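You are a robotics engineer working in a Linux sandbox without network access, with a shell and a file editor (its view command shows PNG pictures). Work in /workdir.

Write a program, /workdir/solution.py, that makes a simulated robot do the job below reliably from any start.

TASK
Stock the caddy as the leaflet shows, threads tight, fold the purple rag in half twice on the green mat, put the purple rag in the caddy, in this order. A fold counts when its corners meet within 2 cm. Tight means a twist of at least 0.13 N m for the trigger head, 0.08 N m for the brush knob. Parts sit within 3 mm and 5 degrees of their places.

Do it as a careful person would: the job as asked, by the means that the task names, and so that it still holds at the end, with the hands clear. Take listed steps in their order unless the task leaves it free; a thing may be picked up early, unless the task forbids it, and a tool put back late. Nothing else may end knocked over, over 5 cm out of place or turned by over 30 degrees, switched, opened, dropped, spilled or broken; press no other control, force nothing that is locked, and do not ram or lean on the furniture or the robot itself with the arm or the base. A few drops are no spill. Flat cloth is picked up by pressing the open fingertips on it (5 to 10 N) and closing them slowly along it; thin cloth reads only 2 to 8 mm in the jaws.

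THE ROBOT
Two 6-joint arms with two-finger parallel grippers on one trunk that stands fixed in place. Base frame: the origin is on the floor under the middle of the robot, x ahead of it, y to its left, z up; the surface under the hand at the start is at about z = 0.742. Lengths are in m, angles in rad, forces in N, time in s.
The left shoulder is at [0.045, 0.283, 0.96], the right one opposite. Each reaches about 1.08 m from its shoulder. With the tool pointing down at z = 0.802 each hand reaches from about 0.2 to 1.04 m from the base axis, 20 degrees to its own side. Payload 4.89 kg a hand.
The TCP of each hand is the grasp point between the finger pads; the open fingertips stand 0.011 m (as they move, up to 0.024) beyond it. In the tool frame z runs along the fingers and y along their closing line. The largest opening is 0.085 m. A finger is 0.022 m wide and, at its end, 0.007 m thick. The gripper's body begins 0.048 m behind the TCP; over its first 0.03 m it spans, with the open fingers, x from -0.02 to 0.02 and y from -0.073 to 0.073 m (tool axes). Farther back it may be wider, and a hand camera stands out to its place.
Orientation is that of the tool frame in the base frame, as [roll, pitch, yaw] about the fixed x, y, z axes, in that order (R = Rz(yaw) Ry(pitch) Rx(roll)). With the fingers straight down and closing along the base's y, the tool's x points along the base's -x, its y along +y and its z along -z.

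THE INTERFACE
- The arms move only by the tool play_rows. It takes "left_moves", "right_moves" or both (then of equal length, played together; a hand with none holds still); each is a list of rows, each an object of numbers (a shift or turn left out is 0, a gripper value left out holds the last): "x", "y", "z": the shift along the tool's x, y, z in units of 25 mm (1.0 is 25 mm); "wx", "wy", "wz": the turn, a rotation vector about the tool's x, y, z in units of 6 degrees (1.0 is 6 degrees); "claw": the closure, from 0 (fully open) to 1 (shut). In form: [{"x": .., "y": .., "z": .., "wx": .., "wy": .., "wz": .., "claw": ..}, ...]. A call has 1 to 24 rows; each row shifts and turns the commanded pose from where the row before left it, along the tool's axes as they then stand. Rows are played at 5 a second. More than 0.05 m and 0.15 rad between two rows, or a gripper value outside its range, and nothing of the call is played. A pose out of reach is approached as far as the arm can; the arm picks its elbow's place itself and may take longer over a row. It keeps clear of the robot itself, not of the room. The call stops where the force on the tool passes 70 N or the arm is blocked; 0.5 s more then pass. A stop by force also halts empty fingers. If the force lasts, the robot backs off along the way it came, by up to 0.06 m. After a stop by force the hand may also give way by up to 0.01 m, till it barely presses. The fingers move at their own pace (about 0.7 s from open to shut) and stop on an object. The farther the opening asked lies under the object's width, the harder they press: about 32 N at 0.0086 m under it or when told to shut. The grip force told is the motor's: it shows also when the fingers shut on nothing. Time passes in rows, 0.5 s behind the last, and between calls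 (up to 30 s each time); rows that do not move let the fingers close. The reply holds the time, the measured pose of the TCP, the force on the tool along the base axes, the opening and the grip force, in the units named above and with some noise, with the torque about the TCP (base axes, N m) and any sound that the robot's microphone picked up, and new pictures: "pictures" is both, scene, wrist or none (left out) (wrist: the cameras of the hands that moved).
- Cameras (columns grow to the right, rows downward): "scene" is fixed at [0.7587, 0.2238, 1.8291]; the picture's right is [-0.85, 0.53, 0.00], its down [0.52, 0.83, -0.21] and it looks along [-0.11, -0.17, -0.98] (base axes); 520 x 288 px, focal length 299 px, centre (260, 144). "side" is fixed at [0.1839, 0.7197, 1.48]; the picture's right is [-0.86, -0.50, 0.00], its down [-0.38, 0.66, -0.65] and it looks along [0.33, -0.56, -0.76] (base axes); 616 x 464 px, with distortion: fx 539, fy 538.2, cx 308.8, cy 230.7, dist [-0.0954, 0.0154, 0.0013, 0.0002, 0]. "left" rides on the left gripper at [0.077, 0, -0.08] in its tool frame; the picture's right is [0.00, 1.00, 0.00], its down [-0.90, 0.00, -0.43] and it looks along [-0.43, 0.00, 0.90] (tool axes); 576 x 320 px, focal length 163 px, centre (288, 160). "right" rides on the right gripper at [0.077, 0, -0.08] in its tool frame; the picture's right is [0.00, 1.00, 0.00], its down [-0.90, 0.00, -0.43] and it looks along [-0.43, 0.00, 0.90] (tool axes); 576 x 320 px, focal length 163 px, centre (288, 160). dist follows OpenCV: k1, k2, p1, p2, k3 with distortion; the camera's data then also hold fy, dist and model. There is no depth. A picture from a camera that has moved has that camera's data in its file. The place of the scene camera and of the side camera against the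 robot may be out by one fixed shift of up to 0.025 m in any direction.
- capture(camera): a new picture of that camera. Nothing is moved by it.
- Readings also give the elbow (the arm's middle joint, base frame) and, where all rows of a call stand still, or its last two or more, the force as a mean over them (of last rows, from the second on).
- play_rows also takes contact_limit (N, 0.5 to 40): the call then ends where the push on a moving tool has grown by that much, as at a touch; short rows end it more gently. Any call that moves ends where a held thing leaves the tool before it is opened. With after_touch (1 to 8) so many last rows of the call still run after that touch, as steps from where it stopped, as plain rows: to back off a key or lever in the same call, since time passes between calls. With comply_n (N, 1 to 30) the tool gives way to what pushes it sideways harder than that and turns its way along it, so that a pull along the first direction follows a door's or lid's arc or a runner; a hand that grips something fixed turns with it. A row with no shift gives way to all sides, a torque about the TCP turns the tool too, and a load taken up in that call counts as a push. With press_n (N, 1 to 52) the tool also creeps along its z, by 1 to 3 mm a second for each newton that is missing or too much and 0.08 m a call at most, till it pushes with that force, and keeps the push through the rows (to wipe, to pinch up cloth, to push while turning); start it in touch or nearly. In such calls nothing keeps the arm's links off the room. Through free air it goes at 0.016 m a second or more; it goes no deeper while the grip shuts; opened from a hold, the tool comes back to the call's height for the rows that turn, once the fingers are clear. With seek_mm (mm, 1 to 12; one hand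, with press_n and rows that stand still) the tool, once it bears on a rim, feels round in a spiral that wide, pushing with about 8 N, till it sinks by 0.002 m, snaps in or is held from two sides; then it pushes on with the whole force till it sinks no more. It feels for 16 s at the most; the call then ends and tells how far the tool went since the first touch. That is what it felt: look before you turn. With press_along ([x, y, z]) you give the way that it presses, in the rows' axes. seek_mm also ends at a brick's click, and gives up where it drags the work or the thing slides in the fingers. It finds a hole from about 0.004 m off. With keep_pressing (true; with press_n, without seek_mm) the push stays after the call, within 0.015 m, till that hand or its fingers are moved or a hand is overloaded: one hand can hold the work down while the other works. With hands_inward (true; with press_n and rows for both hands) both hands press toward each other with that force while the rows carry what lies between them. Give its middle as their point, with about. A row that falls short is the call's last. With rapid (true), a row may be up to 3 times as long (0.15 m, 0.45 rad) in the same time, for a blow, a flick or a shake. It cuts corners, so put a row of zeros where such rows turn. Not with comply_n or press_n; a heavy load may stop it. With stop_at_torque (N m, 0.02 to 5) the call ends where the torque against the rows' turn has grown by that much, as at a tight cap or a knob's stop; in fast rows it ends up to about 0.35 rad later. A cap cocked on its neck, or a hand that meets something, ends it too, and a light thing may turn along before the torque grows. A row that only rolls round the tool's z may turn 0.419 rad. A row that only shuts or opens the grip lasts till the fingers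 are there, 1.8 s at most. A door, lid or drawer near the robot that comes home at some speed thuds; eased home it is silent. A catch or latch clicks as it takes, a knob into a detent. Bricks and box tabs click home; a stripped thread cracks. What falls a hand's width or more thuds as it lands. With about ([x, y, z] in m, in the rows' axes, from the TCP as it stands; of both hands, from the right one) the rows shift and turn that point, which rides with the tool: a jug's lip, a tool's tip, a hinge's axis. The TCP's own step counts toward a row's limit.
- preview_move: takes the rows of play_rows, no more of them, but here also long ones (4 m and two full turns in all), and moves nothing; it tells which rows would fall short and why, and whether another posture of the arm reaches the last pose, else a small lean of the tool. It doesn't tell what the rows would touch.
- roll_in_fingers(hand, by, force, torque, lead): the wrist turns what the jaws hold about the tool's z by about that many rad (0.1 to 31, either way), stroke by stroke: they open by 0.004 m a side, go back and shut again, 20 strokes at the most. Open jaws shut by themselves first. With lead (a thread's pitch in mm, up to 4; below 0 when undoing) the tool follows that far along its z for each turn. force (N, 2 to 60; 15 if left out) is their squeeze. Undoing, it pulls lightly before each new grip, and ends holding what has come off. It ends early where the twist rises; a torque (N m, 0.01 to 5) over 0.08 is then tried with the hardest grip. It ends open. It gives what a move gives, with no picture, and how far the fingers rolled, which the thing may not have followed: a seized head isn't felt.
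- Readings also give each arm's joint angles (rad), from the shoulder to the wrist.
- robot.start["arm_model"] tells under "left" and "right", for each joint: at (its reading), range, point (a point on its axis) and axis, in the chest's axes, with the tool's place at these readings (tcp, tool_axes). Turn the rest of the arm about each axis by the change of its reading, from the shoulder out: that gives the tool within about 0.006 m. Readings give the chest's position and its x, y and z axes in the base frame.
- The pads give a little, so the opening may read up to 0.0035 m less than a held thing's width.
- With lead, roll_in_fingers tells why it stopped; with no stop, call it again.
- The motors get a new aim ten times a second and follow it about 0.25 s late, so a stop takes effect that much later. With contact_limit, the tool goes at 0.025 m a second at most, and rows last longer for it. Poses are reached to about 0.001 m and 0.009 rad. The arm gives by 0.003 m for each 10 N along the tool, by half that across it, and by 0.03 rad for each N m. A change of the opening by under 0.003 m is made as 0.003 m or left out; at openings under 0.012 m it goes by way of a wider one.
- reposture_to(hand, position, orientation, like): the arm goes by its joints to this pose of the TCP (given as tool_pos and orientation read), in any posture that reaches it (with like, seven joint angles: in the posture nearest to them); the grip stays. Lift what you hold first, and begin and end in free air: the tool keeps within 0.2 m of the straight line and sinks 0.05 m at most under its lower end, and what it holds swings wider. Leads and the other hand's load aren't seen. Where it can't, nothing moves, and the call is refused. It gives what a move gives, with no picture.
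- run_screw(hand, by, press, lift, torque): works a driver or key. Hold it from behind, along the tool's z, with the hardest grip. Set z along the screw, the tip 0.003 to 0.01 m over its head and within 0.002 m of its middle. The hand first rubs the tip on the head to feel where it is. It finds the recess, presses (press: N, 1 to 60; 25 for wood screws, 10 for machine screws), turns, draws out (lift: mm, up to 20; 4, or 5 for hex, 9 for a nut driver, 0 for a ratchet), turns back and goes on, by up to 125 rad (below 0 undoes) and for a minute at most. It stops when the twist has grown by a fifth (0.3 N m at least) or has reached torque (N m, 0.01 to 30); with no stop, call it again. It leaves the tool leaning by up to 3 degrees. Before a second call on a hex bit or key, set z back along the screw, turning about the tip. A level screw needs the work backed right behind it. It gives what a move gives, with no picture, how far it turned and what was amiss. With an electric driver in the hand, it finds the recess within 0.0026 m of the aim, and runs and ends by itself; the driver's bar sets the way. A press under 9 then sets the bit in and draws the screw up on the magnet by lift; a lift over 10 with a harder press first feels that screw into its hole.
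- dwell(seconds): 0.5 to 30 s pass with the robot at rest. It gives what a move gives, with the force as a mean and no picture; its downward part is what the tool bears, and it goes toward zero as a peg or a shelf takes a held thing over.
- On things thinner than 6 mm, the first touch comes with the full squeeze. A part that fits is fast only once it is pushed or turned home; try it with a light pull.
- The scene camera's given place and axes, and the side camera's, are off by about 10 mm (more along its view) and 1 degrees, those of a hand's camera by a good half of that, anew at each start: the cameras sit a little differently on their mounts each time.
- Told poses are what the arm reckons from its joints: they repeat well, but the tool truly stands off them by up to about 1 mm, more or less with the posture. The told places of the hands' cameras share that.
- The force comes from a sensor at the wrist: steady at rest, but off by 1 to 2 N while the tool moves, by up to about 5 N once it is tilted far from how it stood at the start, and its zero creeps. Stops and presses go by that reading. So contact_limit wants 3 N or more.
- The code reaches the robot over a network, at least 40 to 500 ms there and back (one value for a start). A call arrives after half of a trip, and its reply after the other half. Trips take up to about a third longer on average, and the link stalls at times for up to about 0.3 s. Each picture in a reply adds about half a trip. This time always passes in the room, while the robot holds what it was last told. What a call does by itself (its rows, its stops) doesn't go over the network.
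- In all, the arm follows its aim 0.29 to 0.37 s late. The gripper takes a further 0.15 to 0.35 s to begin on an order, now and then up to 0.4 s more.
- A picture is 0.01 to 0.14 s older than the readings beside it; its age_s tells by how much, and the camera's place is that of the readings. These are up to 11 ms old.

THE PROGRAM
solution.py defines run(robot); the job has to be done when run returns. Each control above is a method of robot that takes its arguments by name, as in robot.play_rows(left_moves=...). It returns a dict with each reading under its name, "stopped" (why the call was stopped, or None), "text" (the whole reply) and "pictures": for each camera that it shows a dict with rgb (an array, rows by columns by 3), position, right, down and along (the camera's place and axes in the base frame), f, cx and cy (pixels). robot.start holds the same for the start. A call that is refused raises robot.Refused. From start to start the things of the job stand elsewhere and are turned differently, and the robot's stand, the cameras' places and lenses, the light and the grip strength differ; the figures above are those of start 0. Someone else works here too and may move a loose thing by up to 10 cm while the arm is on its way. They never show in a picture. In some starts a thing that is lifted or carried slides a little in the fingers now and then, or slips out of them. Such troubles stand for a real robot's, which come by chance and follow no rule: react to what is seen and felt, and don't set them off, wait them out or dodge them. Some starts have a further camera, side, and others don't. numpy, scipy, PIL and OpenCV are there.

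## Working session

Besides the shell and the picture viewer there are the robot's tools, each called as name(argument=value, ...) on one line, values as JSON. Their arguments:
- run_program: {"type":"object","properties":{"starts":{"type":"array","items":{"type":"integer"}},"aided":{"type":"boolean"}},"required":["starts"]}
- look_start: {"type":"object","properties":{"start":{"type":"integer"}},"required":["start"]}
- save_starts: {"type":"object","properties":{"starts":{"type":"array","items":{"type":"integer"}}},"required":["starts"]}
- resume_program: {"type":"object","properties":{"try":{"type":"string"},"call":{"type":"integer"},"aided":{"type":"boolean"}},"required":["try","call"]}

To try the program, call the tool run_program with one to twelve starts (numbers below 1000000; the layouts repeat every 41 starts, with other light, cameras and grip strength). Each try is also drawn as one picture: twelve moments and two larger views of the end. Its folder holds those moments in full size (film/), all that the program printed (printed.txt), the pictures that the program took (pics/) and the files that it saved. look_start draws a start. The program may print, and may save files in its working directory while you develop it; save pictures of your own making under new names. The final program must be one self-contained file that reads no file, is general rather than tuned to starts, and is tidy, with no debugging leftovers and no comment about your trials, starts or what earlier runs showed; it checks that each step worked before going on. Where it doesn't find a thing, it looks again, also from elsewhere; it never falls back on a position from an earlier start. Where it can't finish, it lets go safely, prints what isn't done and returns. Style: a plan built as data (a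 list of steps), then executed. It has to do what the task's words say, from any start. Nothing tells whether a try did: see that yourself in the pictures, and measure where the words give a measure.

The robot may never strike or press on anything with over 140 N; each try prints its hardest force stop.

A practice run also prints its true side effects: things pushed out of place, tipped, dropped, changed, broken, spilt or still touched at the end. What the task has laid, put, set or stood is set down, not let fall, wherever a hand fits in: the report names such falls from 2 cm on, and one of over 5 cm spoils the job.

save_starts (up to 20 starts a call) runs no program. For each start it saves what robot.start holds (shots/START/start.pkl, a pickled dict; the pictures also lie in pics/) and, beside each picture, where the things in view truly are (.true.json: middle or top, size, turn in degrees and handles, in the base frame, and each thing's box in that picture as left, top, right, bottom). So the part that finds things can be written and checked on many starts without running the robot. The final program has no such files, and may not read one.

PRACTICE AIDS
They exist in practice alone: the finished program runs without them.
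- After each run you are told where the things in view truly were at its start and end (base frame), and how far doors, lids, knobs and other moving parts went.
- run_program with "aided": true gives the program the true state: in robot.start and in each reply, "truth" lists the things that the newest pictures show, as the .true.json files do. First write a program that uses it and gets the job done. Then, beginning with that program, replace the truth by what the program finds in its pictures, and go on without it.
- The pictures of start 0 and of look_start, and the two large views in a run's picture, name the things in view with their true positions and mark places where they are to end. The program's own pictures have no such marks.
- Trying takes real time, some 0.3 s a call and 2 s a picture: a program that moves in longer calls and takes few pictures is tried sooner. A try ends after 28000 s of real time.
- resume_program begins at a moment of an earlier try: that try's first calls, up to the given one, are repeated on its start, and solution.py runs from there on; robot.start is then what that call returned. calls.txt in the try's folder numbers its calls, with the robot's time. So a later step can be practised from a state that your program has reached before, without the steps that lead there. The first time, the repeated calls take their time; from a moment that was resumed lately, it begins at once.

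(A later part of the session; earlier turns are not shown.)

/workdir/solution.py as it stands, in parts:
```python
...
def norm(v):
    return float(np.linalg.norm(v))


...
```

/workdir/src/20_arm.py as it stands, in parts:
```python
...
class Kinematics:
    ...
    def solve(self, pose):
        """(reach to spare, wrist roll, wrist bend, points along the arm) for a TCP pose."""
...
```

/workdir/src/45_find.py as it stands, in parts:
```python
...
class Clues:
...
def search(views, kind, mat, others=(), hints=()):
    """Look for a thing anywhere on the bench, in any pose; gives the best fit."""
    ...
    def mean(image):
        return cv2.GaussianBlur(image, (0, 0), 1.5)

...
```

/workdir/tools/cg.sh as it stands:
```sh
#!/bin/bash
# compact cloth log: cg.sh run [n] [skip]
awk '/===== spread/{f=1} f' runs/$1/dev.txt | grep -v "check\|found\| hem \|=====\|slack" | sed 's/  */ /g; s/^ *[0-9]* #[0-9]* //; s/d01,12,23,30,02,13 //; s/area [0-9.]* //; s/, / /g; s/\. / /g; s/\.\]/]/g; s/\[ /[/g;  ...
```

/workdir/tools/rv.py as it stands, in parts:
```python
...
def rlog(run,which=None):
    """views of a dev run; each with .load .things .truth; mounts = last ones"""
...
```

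```bash
cd /workdir; export OMP_NUM_THREADS=1 OPENBLAS_NUM_THREADS=1; cat tools/t30.py tools/t35.py; python tools/rv.py 2 all 029_start177:18,19 ; for s in 246 261 273 280; do echo "== $s"; tools/cg.sh 029_start$s 22 | cut -c1-190; done
```

```text
# pinch geometry from the dev log: top view with the fingers' footprints. t30.py cols run:view ...
exec(open('tools/rv.py').read().split("if __name__")[0])
import re
ims=[]
for a in sys.argv[2:]:
    run,ids=a.split(':'); ids=[int(i) for i in ids.split(',')]; b,V=rlog(run,[j for i in ids for j in (i-1,i)]); txt=open(f'runs/{run}/dev.txt').read()
    for i in ids:
        v=V[i]; bench=Bench(b); bench.mat=v.mat; bench.things=v.things; bench.clutter=b.clutter; o=bench.rag=rag_outline(bench,[V[i-1],v],LAYER); room=ClothRoom(bench)
        C=np.array(v.truth['purple rag']['own_corners']); ws=re.findall(r' v%d +pinch (\w+) w ([\d.]+)'%i,txt)
        if re.search(r' v%d fold'%i,txt): gs=FIRST_FOLD.choose(room,b,-AHEAD)[0]; op=.035
        else:
            P=[float(x) for x in re.search(r' v%d spread \[ *(\S+) +(\S+)'%i,txt).groups()]; at=[np.array([float(x),float(y)]) for x,y in re.findall(r'at \[ *(\S+) +([-\d.]+)',re.search(r' v%d spread.*'%i,txt)[0])]
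            best=None; op=.038
            for l,ends in sorted(o.hems(),key=lambda h:-h[0])[:5]:
                o.hems=lambda h=(9,ends):[h]; gs=Spread().choose(bench,room,o,Pose([*P,TABLE]))
                if gs:
                    d=sum(norm(g.poses[0].p[:2]-q) for g,q in zip(gs,at))
                    if not best or d<best[0]: best=(d,gs)
            gs=best[1]
        for g,(side,w) in zip(gs,ws):
            p=g.poses[0]; c=p([0,0,.024])*[1,1,0]+UP*(TABLE+.003); s=np.arange(45,-45,-.4)*MM; grid=c+s[:,None,None]*AHEAD+s[None,:,None]*LEFT
            u=V[i-1 if side=='left' else i]; uv=u.project(grid.reshape(-1,3)).reshape(len(s),len(s),2).astype(np.float32); im=cv2.remap(u.rgb,uv[...,0],uv[...,1],1)
            def px(q): return np.int32(np.c_[(45-(q-c)[:,1]*1000)/.4,(45-(q-c)[:,0]*1000)/.4])
            for sg in (1,-1): cv2.polylines(im,[px(p(np.array([[x,sg*(op/2+y),.023] for x,y in ((-.011,0),(.011,0),(.011,.007),(-.011,.007))])))],True,(255,60,60))
            for q in px(o.points): cv2.circle(im,tuple(q.tolist()),0,(255,255,255))
            for q in px(C): cv2.circle(im,tuple(q.tolist()),3,(255,255,0))
            ims.append(label(im,'%s %d %s w%s'%(run[-3:],i,side[0],w)))
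save(ims,int(sys.argv[1]))
# close-ups of the rag with true corners: run:view ...
exec(open('tools/rv.py').read().split("if __name__")[0])
ims=[]
for a in sys.argv[2:]:
    run,ids=a.split(':'); ids=[int(i) for i in ids.split(',')]; b,V=rlog(run,ids)
    for i in ids:
        v=V[i]; t=v.truth['purple rag']; C=np.array(t['own_corners']); c=np.array(t['centre']); sc=1.15; h=(130,110)
        im=overlay(v,[],c,h,sc); U=(v.project(C)-v.project(c)+h)*sc
        for j,u in enumerate(U): u=tuple(int(k) for k in u); cv2.circle(im,u,3,(255,255,0),1); cv2.putText(im,str(j),u,0,.4,(255,255,0))
        ims.append(label(im,'%s %d z%s'%(run[-3:],i,((C[:,2]-TABLE)*1000).round().astype(int))))
save(ims,int(sys.argv[1]))
== 246
v11 rag [0.664 -0.017] open 0.37 top 54 [100 53 200 144 113 211] cz [2 38 2 2] | m [130 123 215 204] [276 292] 1.098 
v11 spread [0.63 -0.181] 0.00 left tw0 ln4 c0.0 at [0.766 0.003] right tw0 ln4 c0.0 at [0.63 -0.109] | pinch l w 11.2 dz 1.9 | pinch r w 4.4 dz 3.0
v13 rag [0.628 -0.173] open 0.98 top 16 [277 290 262 296 399 396] cz [6 2 13 2] | m [298 294 264 276] [276 292] 0.981 
v15 rag [0.629 -0.172] open 0.98 top 16 [277 290 262 296 399 396] cz [6 2 13 2] | m [300 296 264 276] [276 292] 0.974 
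v15 fold [-1 -0.01 0 ] left tw0 ln6 c0.0 at [0.761 -0.055] right tw0 ln6 c0.0 at [0.77 -0.295] | pinch l w 5.3 dz 3.1 | pinch r w 3.3 dz 2.2 | drag -14 -4 | drag -6 -2
v19 rag [0.564 -0.172] open 0.52 top 14 [277 5 274 10 277 274] cz [4 2 7 14] | m [148 148 276 276] [149 270] 0.98
v21 rag [0.563 -0.172] open 0.52 top 14 [277 5 274 10 277 274] cz [4 2 7 14] | m [146 148 278 276] [149 270] 0.98
v21 fold [0.014 1 -0 ] right tw0 ln9 c0.0 at [0.54 -0.3 ] | pinch r w 6.4 dz 3.2 | drag -10 4
v24 rag [0.555 -0.156] open 0.36 top 34 [217 211 9 11 17 210] cz [4 12 19 14]
v26 rag [0.551 -0.157] open 0.36 top 34 [217 211 9 11 17 210] cz [4 12 19 14] | m [225 155 146 165] [139 147] 0.916
v26 TROUBLE the corners don't meet
v31 rag [0.551 -0.156] open 0.36 top 34 [217 211 9 11 17 210] cz [4 12 19 14] | m [168 148 227 153] [149 270] 0.912
v31 TROUBLE the rag no longer lies ready
v33 rag [0.552 -0.156] open 0.36 top 34 [217 211 9 11 17 210] cz [4 12 19 14] | m [148 166 151 225] [276 292] 0.933 
v33 TROUBLE the rag no longer lies ready
v35 rag [0.557 -0.156] open 0.36 top 34 [217 211 9 11 17 210] cz [4 12 19 14] | m [148 159 156 227] [276 292] 0.935 
v35 spread [0.63 -0.181] 0.00 left tw0 ln4 c0.0 at [0.503 -0.061] right tw0 ln4 c0.0 at [0.483 -0.245] | pinch l w 13.6 dz 6.5 | pinch r w 10.8 dz 2.6
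v37 rag [0.663 -0.184] open 0.62 top 42 [255 276 22 285 292 287] cz [4 42 20 8] | m [190 249 293 137] [276 292] 1.083 
v37 spread [0.63 -0.181] 0.00 left tw0 ln4 c0.0 at [0.557 -0.216] right tw90 ln4 c0.6 at [0.792 -0.286] | pinch l w 6.4 dz 2.2 | pinch r w 2.9 dz 2.1
v39 rag [0.655 -0.196] open 1.0 top 12 [270 292 278 296 400 404] cz [11 0 2 5]
v39 spread [0.63 -0.181] 0.00 left tw0 ln4 c0.0 at [0.501 -0.099] right tw0 ln4 c0.0 at [0.544 -0.337] | pinch l w 7.3 dz 2.1 | pinch r w 4.0 dz 2.0
v41 rag [0.631 -0.181] open 1.0 top 15 [277 288 273 297 398 404] cz [2 5 15 9] | m [298 296 274 278] [276 292] 0.991 
== 261
v11 rag [0.717 -0.069] open 0.37 top 54 [100 53 200 144 113 211] cz [2 38 2 2] | m [209 218 125 124] [276 292] 1.11 
v11 spread [0.639 -0.251] -0.00 left tw0 ln4 c0.0 at [0.817 -0.045] right tw0 ln4 c0.0 at [0.679 -0.158] | pinch l w 6.0 dz 3.4 | pinch r w 6.4 dz 4.7
v13 rag [0.642 -0.245] open 0.91 top 25 [271 265 262 294 393 379] cz [6 2 14 2] | m [298 278 265 271] [276 292] 0.964 
v15 rag [0.641 -0.245] open 0.91 top 25 [271 265 262 294 393 379] cz [6 2 14 2] | m [298 276 265 269] [276 292] 0.972 
v15 TROUBLE the rag no longer lies ready
v17 rag [0.641 -0.245] open 0.91 top 25 [271 265 262 294 393 379] cz [6 2 14 2] | m [300 276 267 271] [276 292] 0.961 
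v17 spread [0.639 -0.251] -0.00 left tw0 ln4 c0.0 at [0.504 -0.129] right tw0 ln4 c0.0 at [0.528 -0.364] | pinch l w 6.9 dz 2.8 | pinch r w 6.4 dz 2.3
v19 rag [0.64 -0.257] open 1.0 top 13 [275 292 276 291 402 399] cz [13 11 3 13] | m [298 300 278 278] [276 292] 0.986 
v21 rag [0.641 -0.257] open 1.0 top 13 [275 292 276 291 402 399] cz [13 11 3 13] | m [298 298 278 278] [276 292] 0.99 
v21 fold [-1 -0.014 0 ] left tw0 ln5 c0.0 at [0.779 -0.127] right tw0 ln5 c0.0 at [0.776 -0.381] | pinch l w 7.1 dz 4.4 | pinch r w 7.1 dz 2.9 | drag -14 -6 | drag -12 -8
v25 rag [0.583 -0.252] open 0.53 top 17 [274 16 275 19 277 272] cz [8 11 2 10] | m [150 156 278 280] [149 278] 1.007
v27 rag [0.583 -0.253] open 0.53 top 17 [274 16 275 19 277 272] cz [8 11 2 10] | m [150 156 278 280] [149 278] 1.009
v27 fold [0.004 1 -0 ] right tw0 ln9 c0.0 at [0.555 -0.381] | pinch r w 9.7 dz 3.6 | drag -12 6
v30 rag [0.577 -0.195] open 0.27 top 42 [9 16 20 19 25 12] cz [8 14 25 10] | m [140 138 153 158] [140 153] 0.98
v32 rag [0.579 -0.195] open 0.27 top 42 [9 16 20 19 25 12] cz [8 14 25 10] | pinch l w 14.0 dz 8.1
v35 rag [0.568 -0.199] open 0.27 top 44 [5 18 22 18 24 17] cz [10 15 27 7] | TRIAL B l w 14.0 10.8 dz 8.1 | PAT 18/24 -> 18/24 [7 10 15 27] [6 9 12 24]
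v38 rag [0.569 -0.198] open 0.27 top 43 [4 19 20 18 23 16] cz [9 12 24 6] | pinch r w 10.8 dz 4.0
v41 rag [0.593 -0.187] open 0.24 top 41 [16 14 32 9 29 21] cz [20 24 26 13] | TRIAL C r w 10.8 10.8 dz 4.0 | END real 1422 cpu 118
== 273
v11 rag [0.719 -0.068] open 0.37 top 54 [100 53 199 144 114 209] cz [2 38 2 2] | m [211 217 121 123] [276 292] 1.136 
v11 spread [0.64 -0.249] -0.00 left tw0 ln4 c0.0 at [0.817 -0.044] right tw0 ln4 c0.0 at [0.681 -0.158] | pinch l w 4.4 dz 1.4 | pinch r w 5.2 dz 3.4
v13 rag [0.64 -0.235] open 1.0 top 15 [277 290 263 296 400 397] cz [6 3 15 2] | m [302 296 268 277] [276 292] 0.98 
v15 rag [0.639 -0.234] open 1.0 top 15 [277 290 263 296 400 397] cz [6 3 15 2] | m [300 295 270 278] [276 292] 0.982 
v15 fold [-1 0.031 0 ] left tw0 ln8 c0.3 at [0.782 -0.119] right tw0 ln6 c0.0 at [0.769 -0.364] | pinch l w 6.7 dz 2.5 | pinch r w 7.0 dz 3.9 | drag -20 -9 | drag -8 -7
v19 rag [0.58 -0.223] open 0.51 top 16 [275 9 260 12 266 270] cz [5 2 6 16] | m [152 148 276 279] [149 274] 0.973
v21 rag [0.579 -0.225] open 0.51 top 16 [275 9 260 12 266 270] cz [5 2 6 16] | m [152 150 275 281] [149 274] 0.968
v21 fold [0.053 0.999 -0 ] right tw0 ln9 c0.0 at [0.546 -0.352] | pinch r w 6.3 dz 4.1 | drag -8 4
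v24 rag [0.579 -0.164] open 0.26 top 28 [22 10 8 9 13 13] cz [4 25 17 12] | m [138 138 150 152] [139 151] 0.985 | pinch r w 10.7 dz 7.6
v29 rag [0.602 -0.171] open 0.27 top 48 [174 7 11 164 176 12] cz [11 19 12 10] | TRIAL D r w 10.7 10.4 dz 7.6
v33 rag [0.601 -0.171] open 0.27 top 48 [174 7 11 164 176 12] cz [11 19 12 10] | m [131 146 88 216] [276 292] 1.02 
v33 spread [0.64 -0.249] -0.00 left tw0 ln4 c0.0 at [0.535 -0.105] right tw0 ln4 c0.0 at [0.585 -0.276] | pinch l w 9.6 dz 3.6 | pinch r w 7.0 dz 4.3
v35 rag [0.77 -0.269] open 0.23 top 58 [246 13 15 245 256 19] cz [21 29 21 13]
v37 rag [0.765 -0.268] open 0.23 top 58 [246 13 15 245 256 19] cz [21 29 21 13] | m [82 41 264 262] [276 292] 1.111 
v37 spread [0.64 -0.249] -0.00 left tw0 ln4 c0.0 at [0.75 -0.156] right tw0 ln4 c0.0 at [0.72 -0.372] | pinch l w 10.7 dz 3.2 | pinch r w 8.5 dz 1.1
v39 rag [0.774 -0.24 ] open 0.39 top 38 [270 6 56 269 266 62] cz [19 2 6 24]
v41 rag [0.772 -0.242] open 0.39 top 38 [270 6 56 269 266 62] cz [19 2 6 24]
v41 spread [0.64 -0.249] -0.00 left tw0 ln4 c0.0 at [0.751 -0.12 ] right tw0 ln4 c0.0 at [0.785 -0.365] | pinch l w 8.5 dz 3.8 | pinch r w 4.4 dz 2.9
v43 rag [0.758 -0.231] open 0.59 top 44 [265 131 254 234 366 128] cz [17 6 44 4]
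v45 rag [0.752 -0.232] open 0.59 top 44 [265 131 254 234 366 128] cz [17 6 44 4] | m [118 255 292 261] [276 292] 0.929 
v45 TROUBLE the rag doesn't lie flat
v50 rag [0.753 -0.231] open 0.59 top 44 [265 131 254 234 366 128] cz [17 6 44 4] | m [115 255 292 261] [276 292] 0.941 
== 280
v11 rag [0.667 -0.068] open 0.37 top 54 [100 53 199 144 114 209] cz [2 38 2 2] | m [209 216 125 124] [276 292] 1.117 
v11 spread [0.631 -0.23] 0.00 left tw0 ln4 c0.0 at [0.767 -0.044] right tw0 ln4 c0.0 at [0.63 -0.159] | pinch l w 8.4 dz 2.0 | pinch r w 4.8 dz 3.7
v13 rag [0.634 -0.221] open 0.97 top 13 [277 287 266 295 400 395] cz [5 2 11 2] | m [298 290 266 276] [276 292] 0.984 
v15 rag [0.634 -0.22 ] open 0.97 top 13 [277 287 266 295 400 395] cz [5 2 11 2] | m [294 290 266 276] [276 292] 0.99 
v15 fold [-1 -0.003 0 ] left tw0 ln6 c0.0 at [0.772 -0.104] right tw0 ln6 c0.0 at [0.766 -0.346] | pinch l w 3.6 dz 2.1 | pinch r w 2.4 dz 4.1 | drag -10 -4 | drag -8 -2
v19 rag [0.571 -0.219] open 0.51 top 16 [275 6 272 13 273 274] cz [3 2 6 16] | m [149 148 277 278] [146 271] 0.978
v21 rag [0.57 -0.219] open 0.51 top 16 [275 6 272 13 273 274] cz [3 2 6 16] | m [149 148 276 278] [146 271] 0.978
v21 fold [0.02 1 -0 ] right tw0 ln9 c0.0 at [0.545 -0.347] | pinch r w 4.1 dz 4.0 | drag -10 2
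v24 rag [0.568 -0.165] open 0.28 top 51 [41 37 4 13 15 35] cz [2 18 17 15] | m [152 144 145 146] [139 148] 0.973
v24 TROUBLE the corners don't meet
v29 rag [0.57 -0.166] open 0.28 top 51 [41 37 4 13 15 35] cz [2 18 17 15] | m [148 150 153 143] [146 271] 0.967
v29 TROUBLE the rag no longer lies ready
v31 rag [0.57 -0.166] open 0.28 top 51 [41 37 4 13 15 35] cz [2 18 17 15] | m [148 150 142 150] [276 292] 0.975 
v31 TROUBLE the rag no longer lies ready
v33 rag [0.57 -0.166] open 0.28 top 51 [41 37 4 13 15 35] cz [2 18 17 15] | m [148 150 142 150] [276 292] 0.973 
v33 spread [0.631 -0.23] 0.00 NONE | pinch l w 6.4 dz 10.2
v35 rag [0.494 -0.243] open 0.27 top 39 [42 39 6 11 15 37] cz [3 18 18 14]
v37 rag [0.489 -0.24 ] open 0.27 top 39 [42 39 6 11 15 37] cz [3 18 18 14] | m [148 150 140 152] [276 292] 0.963 
v37 spread [0.631 -0.23] 0.00 NONE | pinch l w 4.1 dz 9.2
v39 rag [0.661 -0.25 ] open 0.45 top 40 [143 157 57 195 188 202] cz [2 2 2 2] | m [193 181 152 222] [276 292] 1.048 
v39 spread [0.631 -0.23] 0.00 left tw0 ln4 c0.0 at [0.638 -0.142] right tw0 ln4 c0.0 at [0.53 -0.287] | pinch l w 3.6 dz 2.2 | pinch r w 3.6 dz 3.9
v41 rag [0.647 -0.226] open 0.88 top 49 [272 294 244 257 383 371] cz [16 9 7 33] | m [276 240 254 296] [276 292] 1.011 
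```

View /workdir/view/a.png

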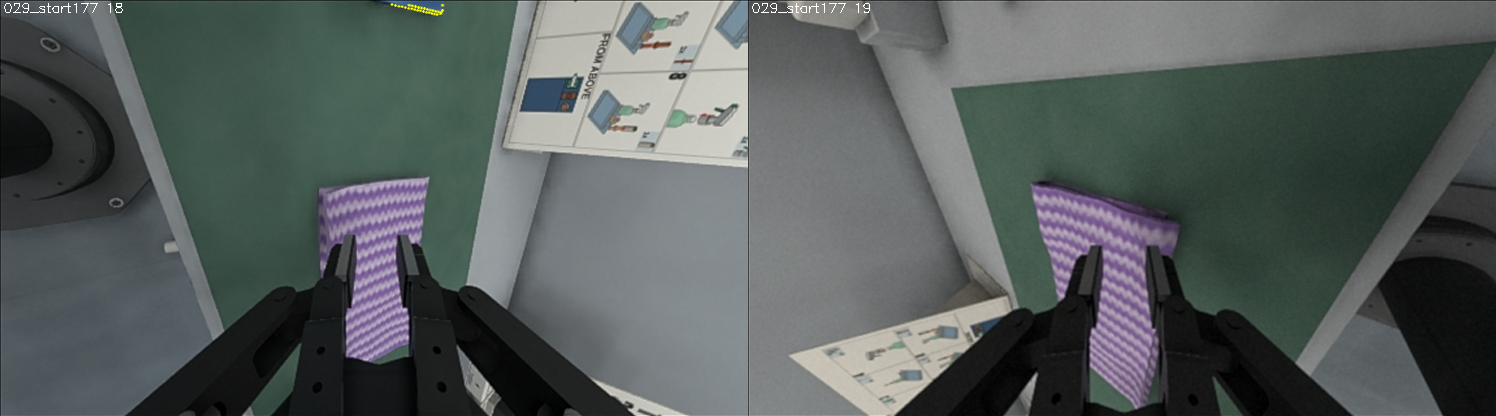

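```bash
cd /workdir; export OMP_NUM_THREADS=1 OPENBLAS_NUM_THREADS=1; grep -n " v1[5-9] " runs/029_start177/dev.txt | cut -c1-160; python - <<'EOF'
import pickle,numpy as np
np.set_printoptions(precision=3,suppress=True,linewidth=200)
L=pickle.load(open('runs/029_start177/log.pkl','rb'))
for i in range(14,25):
    it=L['items'][i]; s=it['side']; r=it['readings']; print(i,it['call'],s,np.array(r[s+'_tool_pos']),np.degrees(r[s+'_orientation']).round(),np.array(r[s+'_joint angles']))
EOF
sed -n 72,90p runs/029_start177/calls.txt | cut -c1-150
```

```text
37: 232 #71 v15 rag [ 0.58  -0.193] area 0.0766 open 0.95 top 28 d01,12,23,30,02,13 [276, 269, 268, 295, 394, 388] cz [3. 2. 8. 2.]
38: 232 #71 v15     measures [298. 278. 270. 274.] [276. 292.] 0.977
39: 232 #71 v15     measures [298. 278. 270. 274.] [292. 276.] 0.977
40: 232 #71 v15 fold [-1.     0.001  0.   ] left tw0 lean6 c0.1 at [ 0.719 -0.073] right tw0 lean6 c0.0 at [ 0.708 -0.319]
41: 247 #75 v15   pinch left w 3.6 dz 2.0 [-3.1 -1.   6.6]
42: 260 #77 v15   pinch right w 4.4 dz 3.1 [-1.7 -0.1  8.7]
43: 263 #80 v17   drag -16 -8 true-seen [1. 1.]
44: 263 #80 v17   drag 2 -6 true-seen [1. 0.]
45: 273 #86 v19 rag [ 0.52  -0.187] area 0.0280 open 0.51 top 17 d01,12,23,30,02,13 [277, 9, 271, 13, 273, 275] cz [ 2.  2.  2. 15.]
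46: 273 #86 v19     measures [168. 150. 278. 268.] [144. 272.] 0.646
47: 273 #86 v19 TROUBLE the corners don't meet
48: 273 #86 v19 ===== fold the rag the first time
14 70 left [ 0.579 -0.064  1.032] [ 180.   -0. -180.] [0.562 0.518 0.    1.192 1.703 1.573 0.567]
15 71 right [ 0.579 -0.324  1.032] [ 180.    0. -180.] [-0.075  0.08   0.     1.775  1.855  1.566 -0.077]
16 79 left [ 0.583 -0.07   0.857] [163.  -0.  90.] [ 0.625  0.623  0.     1.609  2.47   1.744 -0.965]
17 80 right [ 0.587 -0.318  0.854] [-163.   -0.  -90.] [-0.065  0.278  0.     2.217  2.787  1.56  -1.628]
18 85 left [ 0.436 -0.068  0.854] [145.  -4.  93.] [ 0.89   0.518  0.     1.963  2.824  2.084 -0.749]
19 86 right [ 0.44  -0.312  0.807] [-146.    0.  -90.] [-0.113  0.473  0.     2.789  3.861  1.503 -1.663]
20 89 left [0.49  0.268 0.976] [180.  -0.  65.] [ 0.042 -0.044  0.     2.056  2.014  1.571 -1.962]
21 91 left [0.461 0.251 0.975] [180.  -0. 175.] [ 0.086 -0.096  0.     2.103  2.005  1.573 -0.003]
22 93 left [0.488 0.231 0.976] [180.   0. -75.] [ 0.127 -0.012  0.     2.021  2.005  1.573  1.963]
23 95 left [0.488 0.231 0.976] [180.   0. -75.] [ 0.127 -0.012  0.     2.021  2.005  1.573  1.963]
24 96 right [ 0.44  -0.311  0.807] [-146.    0.  -90.] [-0.112  0.471  0.     2.789  3.861  1.504 -1.663]
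72 234.8 s play_rows
73 239.6 s play_rows
74 242.6 s play_rows
75 247.1 s play_rows
76 250.0 s play_rows
77 260.0 s play_rows
78 263.3 s play_rows
79 263.6 s capture
80 264.1 s capture
81 267.8 s play_rows
82 270.2 s play_rows
83 271.9 s play_rows
84 273.2 s play_rows
85 273.5 s capture
86 274.0 s capture
87 275.4 s play_rows
88 279.4 s play_rows
89 279.7 s capture
90 284.2 s play_rows
```

```bash
cd /workdir; export OMP_NUM_THREADS=1 OPENBLAS_NUM_THREADS=1; cat > tools/t40.py <<'EOF'
exec(open('tools/rv.py').read().split("if __name__")[0])
L=pickle.load(open('runs/029_start177/log.pkl','rb')); m=L['start']['arm_model']['right']; print(np.array(m['range']).round(2).tolist(), m['at'])
b,V=rlog('029_start177',[18,19,16,17,14,15])
k=b.right.kin; print(k.upper,k.fore,k.link,k.hand,k.offset,k.base)
for i in (14,15,16,17,18,19):
    it=L['items'][i]; arm=getattr(b,it['side']); sp,roll,bend,P=arm.kin.solve(V[i].pose); base=arm.kin.base@arm.kin.flip
    print(i,it['side'],'span %.3f'%norm(P[1]-base),'roll %.2f bend %.2f'%(roll,bend),(P-base).round(3).tolist(),np.round(it['readings'][it['side']+'_joint angles'],2))
EOF
python tools/t40.py; ls bak | tail -3; grep -n "span -" bak/*/20_arm.py 2>/dev/null | tail -2; grep -n "span - 0" runs/027_start207/solution.py
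```

```text
[[-2.97, 2.97], [-1.66, 1.95], [0.0, 0.0], [0.03, 2.86], [-1.15, 4.76], [-2.97, 2.97], [-3.05, 3.05]] [0.06528, 0.03857, 0.0, 1.78338, 1.82265, 1.57115, 0.06597]
0.4250156707907322 0.3920038392247451 0.09994578800513546 0.24207005065313775 0.13402639 [0.0599 0.42   0.9601]
14 left span 0.595 roll -0.88 bend 0.29 [[0.072, -0.065, 0.414], [0.358, -0.324, 0.348], [0.268, -0.424, 0.348], [0.338, -0.487, 0.38]] [0.56 0.52 0.   1.19 1.7  1.57 0.57]
15 right span 0.394 roll 1.46 bend -0.05 [[-0.157, 0.019, 0.395], [0.226, -0.027, 0.322], [0.242, 0.106, 0.322], [0.331, 0.095, 0.366]] [-0.08  0.08  0.    1.78  1.86  1.57 -0.08]
16 left span 0.450 roll -2.78 bend -0.31 [[0.12, -0.046, 0.405], [0.397, -0.151, 0.149], [0.35, -0.276, 0.149], [0.435, -0.309, 0.19]] [ 0.62  0.62  0.    1.61  2.47  1.74 -0.96]
17 right span 0.371 roll -0.54 bend -0.53 [[0.024, -0.013, 0.424], [0.29, -0.154, 0.173], [0.353, -0.035, 0.173], [0.441, -0.082, 0.177]] [-0.06  0.28  0.    2.22  2.79  1.56 -1.63]
18 left span 0.299 roll -2.60 bend 0.06 [[0.049, -0.04, 0.42], [0.22, -0.178, 0.095], [0.135, -0.282, 0.095], [0.195, -0.331, 0.159]] [ 0.89  0.52  0.    1.96  2.82  2.08 -0.75]
19 right span 0.132 roll -1.18 bend -0.73 [[-0.104, 0.157, 0.381], [0.047, -0.071, 0.1], [0.159, 0.003, 0.1], [0.214, -0.08, 0.089]] [-0.11  0.47  0.    2.79  3.86  1.5  -1.66]
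src_026
54:        spare = min(self.upper + self.fore - span, span - 0.2)
182:        spare = min(self.upper + self.fore - span, span - 0.2)
```

```bash
cd /workdir; export OMP_NUM_THREADS=1 OPENBLAS_NUM_THREADS=1; sed -i 's/op=.035$/op=.035/' tools/t30.py; python tools/t30.py 6 029_start177:38,47 029_start186:15,20,25 029_start221:19,24,35 029_start280:15 029_start246:15 029_start273:15 029_start261:21
```

```text
(no output)
```

View /workdir/view/a.png

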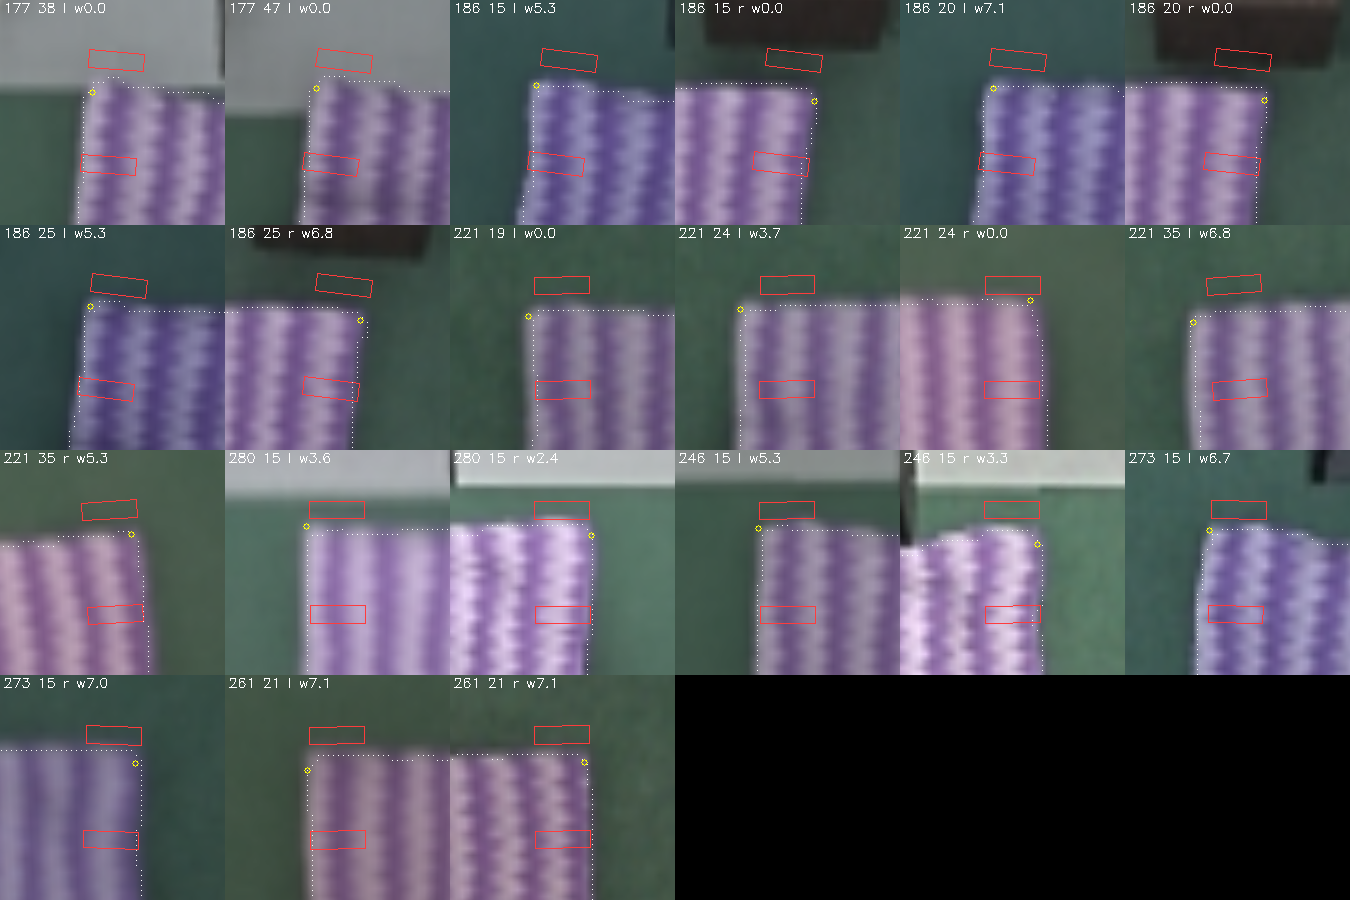

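```bash
cd /workdir; cat > tools/t41.py <<'EOF'
import re,glob,sys
rows=[]
for f in sorted(glob.glob('runs/0%s_*/dev.txt'%sys.argv[1])):
    L=open(f).read().split('\n'); step=''
    for i,l in enumerate(L):
        if '=====' in l: step=l.split('=====')[1]
        m=re.search(r' v(\d+) fold \[(.*?)\] (.*)',l)
        if m and 'NONE' not in l:
            n=1 if 'first' in step else 2; out=[]; before=[x for x in L[:i] if ' rag [' in x][-1]
            for k in L[i+1:i+9]:
                k=re.sub(' +',' ',k)
                if 'pinch' in k: out.append('%s/%s'%re.search(r'w (\S+) dz (\S+)',k).groups())
                elif 'drag' in k: out.append('d%s,%s'%re.search(r'drag (\S+) (\S+)',k).groups())
                elif ' rag [' in k:
                    d=re.search(r'top (\d+) d01\S+ \[(.*?)\] cz \[(.*?)\]',k); out.append('v%s top%s [%s] z[%s]'%(re.search(r' v(\d+)',k)[1],d[1],d[2].replace(',',''),d[3].replace('.','').strip()) if d else ''); break
                elif 'TROUBLE' in k: out.append('T'); break
            b=re.search(r'd01\S+ \[(.*?)\]',before); b=sorted(map(int,b[1].split(',')))[:2] if b and n==2 else ''
            at=re.findall(r'lean(\d+) c\S+ at \[ *(\S+)',m[3])
            rows.append((n,f[6:8]+'_'+f[14:17],'x%.2f'%float(at[0][1]),'ln'+'/'.join(a[0] for a in at),b,*out))
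for r in sorted(rows,key=lambda r:r[:2]):
    if str(r[0]) in sys.argv[2]: print(*r)
EOF
python tools/t41.py '2[679]' 2; python tools/t41.py '2[679]' 1 | sed 's/ z\[.*//'
```

```text
2 26_166 x0.57 ln0 [11, 15] 5.9/4.6 d-14,4 v99 top35 [213 207 7 9 11 205] z[5 13 14 9]
2 26_177 x0.50 ln0 [10, 10] 6.4/4.8 d-12,4 v111 top45 [12 18 17 10 15 18] z[6 13 19 3]
2 26_180 x0.64 ln0 [9, 18] 7.5/4.9 d-13,6 v107 top40 [211 211 9 14 17 208] z[2 8 17 16]
2 26_184 x0.57 ln0 [12, 12] 7.9/4.9 d-12,4 v97 top26 [19 11 5 8 10 13] z[2 20 12 9]
2 26_194 x0.56 ln0 [9, 11] 7.5/5.0 d-12,4 v91 top27 [17 11 6 5 9 12] z[4 17 13 8]
2 27_206 x0.56 ln9 [10, 11] 8.1/4.2 d-12,4 v31 top36 [4 16 17 10 18 11] z[9 13 17 5]
2 27_207 x0.54 ln9 [10, 13] 8.5/3.1 d-12,6 v32 top27 [17 12 4 6 11 13] z[2 19 12 8]
2 27_228 x0.57 ln9 [4, 5] 8.1/3.4 d-12,2 v34 top32 [7 13 23 7 17 12] z[6 13 20 2]
2 27_230 x0.57 ln9 [7, 8] 28.4/2.2 d-12,4 v34 top14 [278 7 271 7 276 273] z[3 2 7 9]
2 27_230 x0.57 ln9 [7, 7] 8.9/2.9 d-18,2 v44 top30 [24 17 14 7 13 19] z[2 25 15 6]
2 27_235 x0.54 ln9 [14, 14] 7.1/2.8 d-16,6 v29 top29 [22 9 5 8 13 14] z[2 20 13 9]
2 27_243 x0.54 ln9 [10, 14] 8.0/3.3 d-10,2 v65 top28 [15 9 7 9 10 7] z[2 17 12 11]
2 29_173 x0.62 ln9 [8, 11] 8.5/3.5 d-10,4 v26 top35 [10 16 22 10 22 10] z[6 12 23 2]
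2 29_186 x0.55 ln9 [5, 11] 8.8/4.8 d-6,2 v34 top43 [37 27 4 12 13 26] z[5 19 16 13]
2 29_207 x0.52 ln9 [9, 9] 8.5/4.0 d-14,7 v24 top35 [25 15 9 9 11 22] z[5 26 16 8]
2 29_221 x0.63 ln9 [10, 14] 9.3/2.7 d-10,3 v44 top33 [12 9 15 14 19 10] z[7 12 16 2]
2 29_246 x0.54 ln9 [5, 10] 6.4/3.2 d-10,4 v24 top34 [217 211 9 11 17 210] z[4 12 19 14]
2 29_246 x0.55 ln7 [5, 9] 9.7/3.7 d-24,4 v52 top33 [23 18 15 9 16 15] z[2 20 18 7]
2 29_253 x0.55 ln9 [10, 12] 7.9/3.4 d-10,4 v28 top36 [9 14 19 12 21 13] z[7 15 20 3]
2 29_256 x0.55 ln9 [6, 13] 8.3/3.7 d-8,2 v24 top31 [18 11 8 6 13 12] z[4 22 15 10]
2 29_261 x0.56 ln9 [16, 19] 9.7/3.6 d-12,6 v30 top42 [9 16 20 19 25 12] z[8 14 25 10]
2 29_266 x0.55 ln9 [7, 9] 7.2/5.1 d-6,4 v24 top43 [33 30 16 14 10 19] z[5 17 15 8]
2 29_266 x0.56 ln9 [7, 11] 9.9/3.4 d-12,4 v49 top35 [17 16 6 6 11 18] z[5 21 13 7]
2 29_273 x0.55 ln9 [9, 12] 6.3/4.1 d-8,4 v24 top28 [22 10 8 9 13 13] z[4 25 17 12]
2 29_280 x0.55 ln9 [6, 13] 4.1/4.0 d-10,2 v24 top51 [41 37 4 13 15 35] z[2 18 17 15]
2 29_280 x0.56 ln7 [4, 18] 8.4/4.3 d-27,6 v59 top41 [12 10 20 25 11 16] z[2 9 13 19]
1 26_166 x0.79 ln0/0  4.3/2.3 3.6/3.1 d-12,0 d-14,2 v94 top17 [278 15 271 11 278 271]
1 26_166 x0.79 ln0/0  4.0/2.6 3.6/2.8
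1 26_177 x0.74 ln0/0  0.0/2.5 T
1 26_177 x0.73 ln0/0  2.8/2.4 2.4/2.6 d-10,-4 d-8,-4 v106 top16 [274 10 278 10 276 276]
1 26_180 x0.87 ln10/0  4.8/4.3 3.7/2.7 d-12,-2 d-16,-2 v102 top20 [278 9 273 18 275 276]
1 26_182 x0.73 ln0/0  3.6/1.8 4.0/2.8
1 26_184 x0.80 ln0/0  3.6/2.5 3.6/2.6 d-14,-2 d-12,-0 v92 top15 [277 12 275 12 271 281]
1 26_189 x0.82 ln0/0  5.3/2.9
1 26_194 x0.79 ln0/0  5.2/3.4 3.2/3.3 d-14,-0 d-14,-2 v86 top16 [278 9 273 11 277 274]
1 27_206 x0.78 ln6/6  4.3/3.4 2.9/5.2 d-8,0 d-12,-2 v26 top16 [274 11 277 10 276 275]
1 27_207 x0.76 ln6/6  3.2/3.6 4.5/1.3 d-12,-2 d-14,0 v27 top16 [278 10 276 13 274 280]
1 27_218 x0.71 ln6/6  4.7/3.9 6.5/3.4 d-13,-2 d-14,1 v31 top20 [274 21 267 21 254 287]
1 27_221 x0.83 ln6/6  0.0/1.9 T
1 27_221 x0.84 ln12/6  6.8/2.6 0.0/2.0 T
1 27_221 x0.84 ln6/6  8.7/2.7 0.0/1.8 T
1 27_221 x0.85 ln6/6  5.3/2.5
1 27_224 x0.84 ln12/6  8.0/4.5
1 27_228 x0.79 ln6/6  6.5/3.4 2.8/5.2 d-14,-6 d-12,-6 v29 top16 [271 4 276 5 273 274]
1 27_230 x0.79 ln6/6  2.4/3.0 5.9/2.1 d-14,-4 d-12,-2 v29 top17 [279 7 270 8 276 273]
1 27_235 x0.76 ln8/6  3.2/3.7 7.1/1.5 d-14,-2 d-10,-2 v24 top16 [278 14 270 14 274 274]
1 27_243 x0.76 ln6/6  2.8/2.2 3.6/3.3 d-10,-4 d-2,-6 v60 top15 [278 10 268 14 274 272]
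1 29_173 x0.85 ln6/6  6.0/2.8 7.3/2.0 d-8,-2 d-8,-4 v21 top17 [274 8 277 11 276 275]
1 29_177 x0.72 ln6/6  3.6/2.0 4.4/3.1 d-16,-8 d2,-6 v19 top17 [277 9 271 13 273 275]
1 29_177 x0.74 ln4/4  0.0/2.6 T
1 29_177 x0.75 ln5/5  0.0/2.6 T
1 29_186 x0.78 ln6/6  5.3/1.8 0.0/2.6 T
1 29_186 x0.79 ln5/5  7.1/2.0 0.0/8.9 T
1 29_186 x0.80 ln4/4  5.3/3.2 6.8/2.4 d-13,2 d-18,1 v29 top16 [275 5 274 11 275 275]
1 29_207 x0.78 ln6/6  2.7/2.2 3.5/1.7 d-12,-5 d-7,-2 v19 top16 [278 9 273 9 278 273]
1 29_221 x0.83 ln6/6  0.0/1.9 T
1 29_221 x0.84 ln7/5  3.7/1.4 0.0/2.0 T
1 29_221 x0.85 ln12/6  6.8/1.7 5.3/1.6 d-11,-3 d-3,-6 v39 top38 [263 10 261 14 265 259]
1 29_246 x0.76 ln6/6  5.3/3.1 3.3/2.2 d-14,-4 d-6,-2 v19 top14 [277 5 274 10 277 274]
1 29_246 x0.77 ln5/5  7.3/3.6 8.4/2.4 d-18,0 d-24,0 v47 top16 [277 5 271 9 275 273]
1 29_253 x0.77 ln6/6  3.2/2.9 3.2/4.6 d-10,-2 d-10,-2 v23 top16 [273 10 277 12 277 273]
1 29_256 x0.76 ln6/6  3.9/3.7 2.9/5.2 d-16,-7 d-4,-4 v19 top18 [277 6 274 13 274 277]
1 29_261 x0.78 ln5/5  7.1/4.4 7.1/2.9 d-14,-6 d-12,-8 v25 top17 [274 16 275 19 277 272]
1 29_266 x0.78 ln6/6  4.5/1.4 4.5/3.4 d-14,-6 d-4,-4 v19 top15 [277 7 270 9 278 269]
1 29_266 x0.78 ln6/6  3.9/3.1 7.5/3.6 d-14,-6 d-12,-4 v44 top16 [277 11 275 7 273 279]
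1 29_273 x0.78 ln8/6  6.7/2.5 7.0/3.9 d-20,-9 d-8,-7 v19 top16 [275 9 260 12 266 270]
1 29_280 x0.77 ln6/6  3.6/2.1 2.4/4.1 d-10,-4 d-8,-2 v19 top16 [275 6 272 13 273 274]
1 29_280 x0.78 ln5/5  3.2/2.9 4.1/3.2 d-14,-3 d-17,-4 v54 top22 [18 287 4 296 295 289]
```

```bash
cd /workdir; cat > tools/t42.py <<'EOF'
# corners after each fold, in the fold's own axes (along, toward the robot / across), against the bottom one that stayed
import re,glob,sys,pickle,numpy as np
R={1:[],2:[]}
for f in sorted(glob.glob('runs/0%s_*/dev.txt'%sys.argv[1])):
    L=open(f).read().split('\n'); step=''; I=None; t1=None
    for i,l in enumerate(L):
        if '=====' in l: step=l.split('=====')[1]
        m=re.search(r' v(\d+) fold \[(.*?)\] (.*)',l)
        if not m or 'NONE' in l: continue
        n=1 if 'first' in step else 2; nxt=[k for k in L[i+1:i+9] if ' rag [' in k or 'TROUBLE' in k]
        if not nxt or 'TROUBLE' in nxt[0]: continue
        I=I or pickle.load(open(f.replace('dev.txt','log.pkl'),'rb'))['items']
        A,B=(np.array(I[int(v)]['truth']['purple rag']['own_corners'])*1000 for v in (m[1],re.search(r' v(\d+)',nxt[0])[1]))
        t=np.array([float(x) for x in m[2].split()]); o=np.argsort(A@t)
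        if n==1:
            t1=t; moved=list(o[:2]); s=np.cross(t,[0,0,1]); mv=sorted(o[:2],key=lambda j:-A[j]@s); st=sorted(o[2:],key=lambda j:-A[j]@s)
            r=[x for a,b,sg in zip(mv,st,(1,-1)) for x in ((B[a]-B[b])@t,(B[a]-B[b])@s*sg)]
        else:
            s=t1-t*(t1@t); s/=np.linalg.norm(s); s0,s1=sorted(o[2:],key=lambda j:j in moved); m0,m1=sorted(o[:2],key=lambda j:j in moved)
            r=[x for a in (s1,m1,m0) for x in ((B[a]-B[s0])@t,(B[a]-B[s0])@s)]+[np.linalg.norm((B[:,None]-B[None])[...,:2],axis=2).max()]
        if max(map(abs,r))<60: R[n].append(r)
        if str(n) in sys.argv[2]: print(n,f[6:8]+'_'+f[14:17],' '.join('%4d'%round(x) for x in r))
for n in R: print(n,'mean',np.mean(R[n],0).round(1),'sd',np.std(R[n],0).round(1),len(R[n]))
EOF
python tools/t42.py '2[679]' 2
```

```text
2 26_166   -8    3   -6   -2 -212   26  214
2 26_177   -2  -10    8  -13   -7   -4   17
2 26_180   -3    1   -2   -8 -210   27  212
2 26_184    1    4    2    0   -6   -1    9
2 26_194   -3    1   -1    4  -12    3   12
2 27_206   -1  -10   -1   -8  -13    2   17
2 27_207    2    2    4    3   -5   -2   10
2 27_228   -3    5   -3    5  -14    5   15
2 27_230   -5   -1 -276   -3 -278   -8  278
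2 27_230   -6    0    5    0   -9    0   14
2 27_235   -4    2   -8    2  -13   -2   13
2 27_243   -3    3    3   -1   -5   -1    8
2 29_173    0  -10    3   -2   -8    3   15
2 29_186   -9    1   -8   -2  -34    3   35
2 29_207   -4   -8   -4   -3  -15   -1   15
2 29_221    4  -13    1   -2   -7    0   17
2 29_246   -6    2   -7   -6 -215   27  217
2 29_246   -8    1    3    2  -15   -2   18
2 29_253    0  -12    1   -7   -9    2   17
2 29_256    0    1    7   -1   -2    2    9
2 29_261    2  -19   -1  -12  -12   -6   19
2 29_266  -14    4   -2   -4  -31    4   31
2 29_266    2   -6    2   -8   -6    4   14
2 29_273   -5    2    1    4   -5    7    9
2 29_280   -3    0   -1   -4  -38    1   38
2 29_280   -9   -5    0   -2  -18    4   19
1 mean [-4.1 -1.8 -1.8 -3.2] sd [5.6 4.3 5.4 3.9] 27
2 mean [ -2.9  -3.    0.5  -2.2 -13.    0.9  17. ] sd [4.3 6.6 3.9 4.8 9.5 3.  7.8] 22
```

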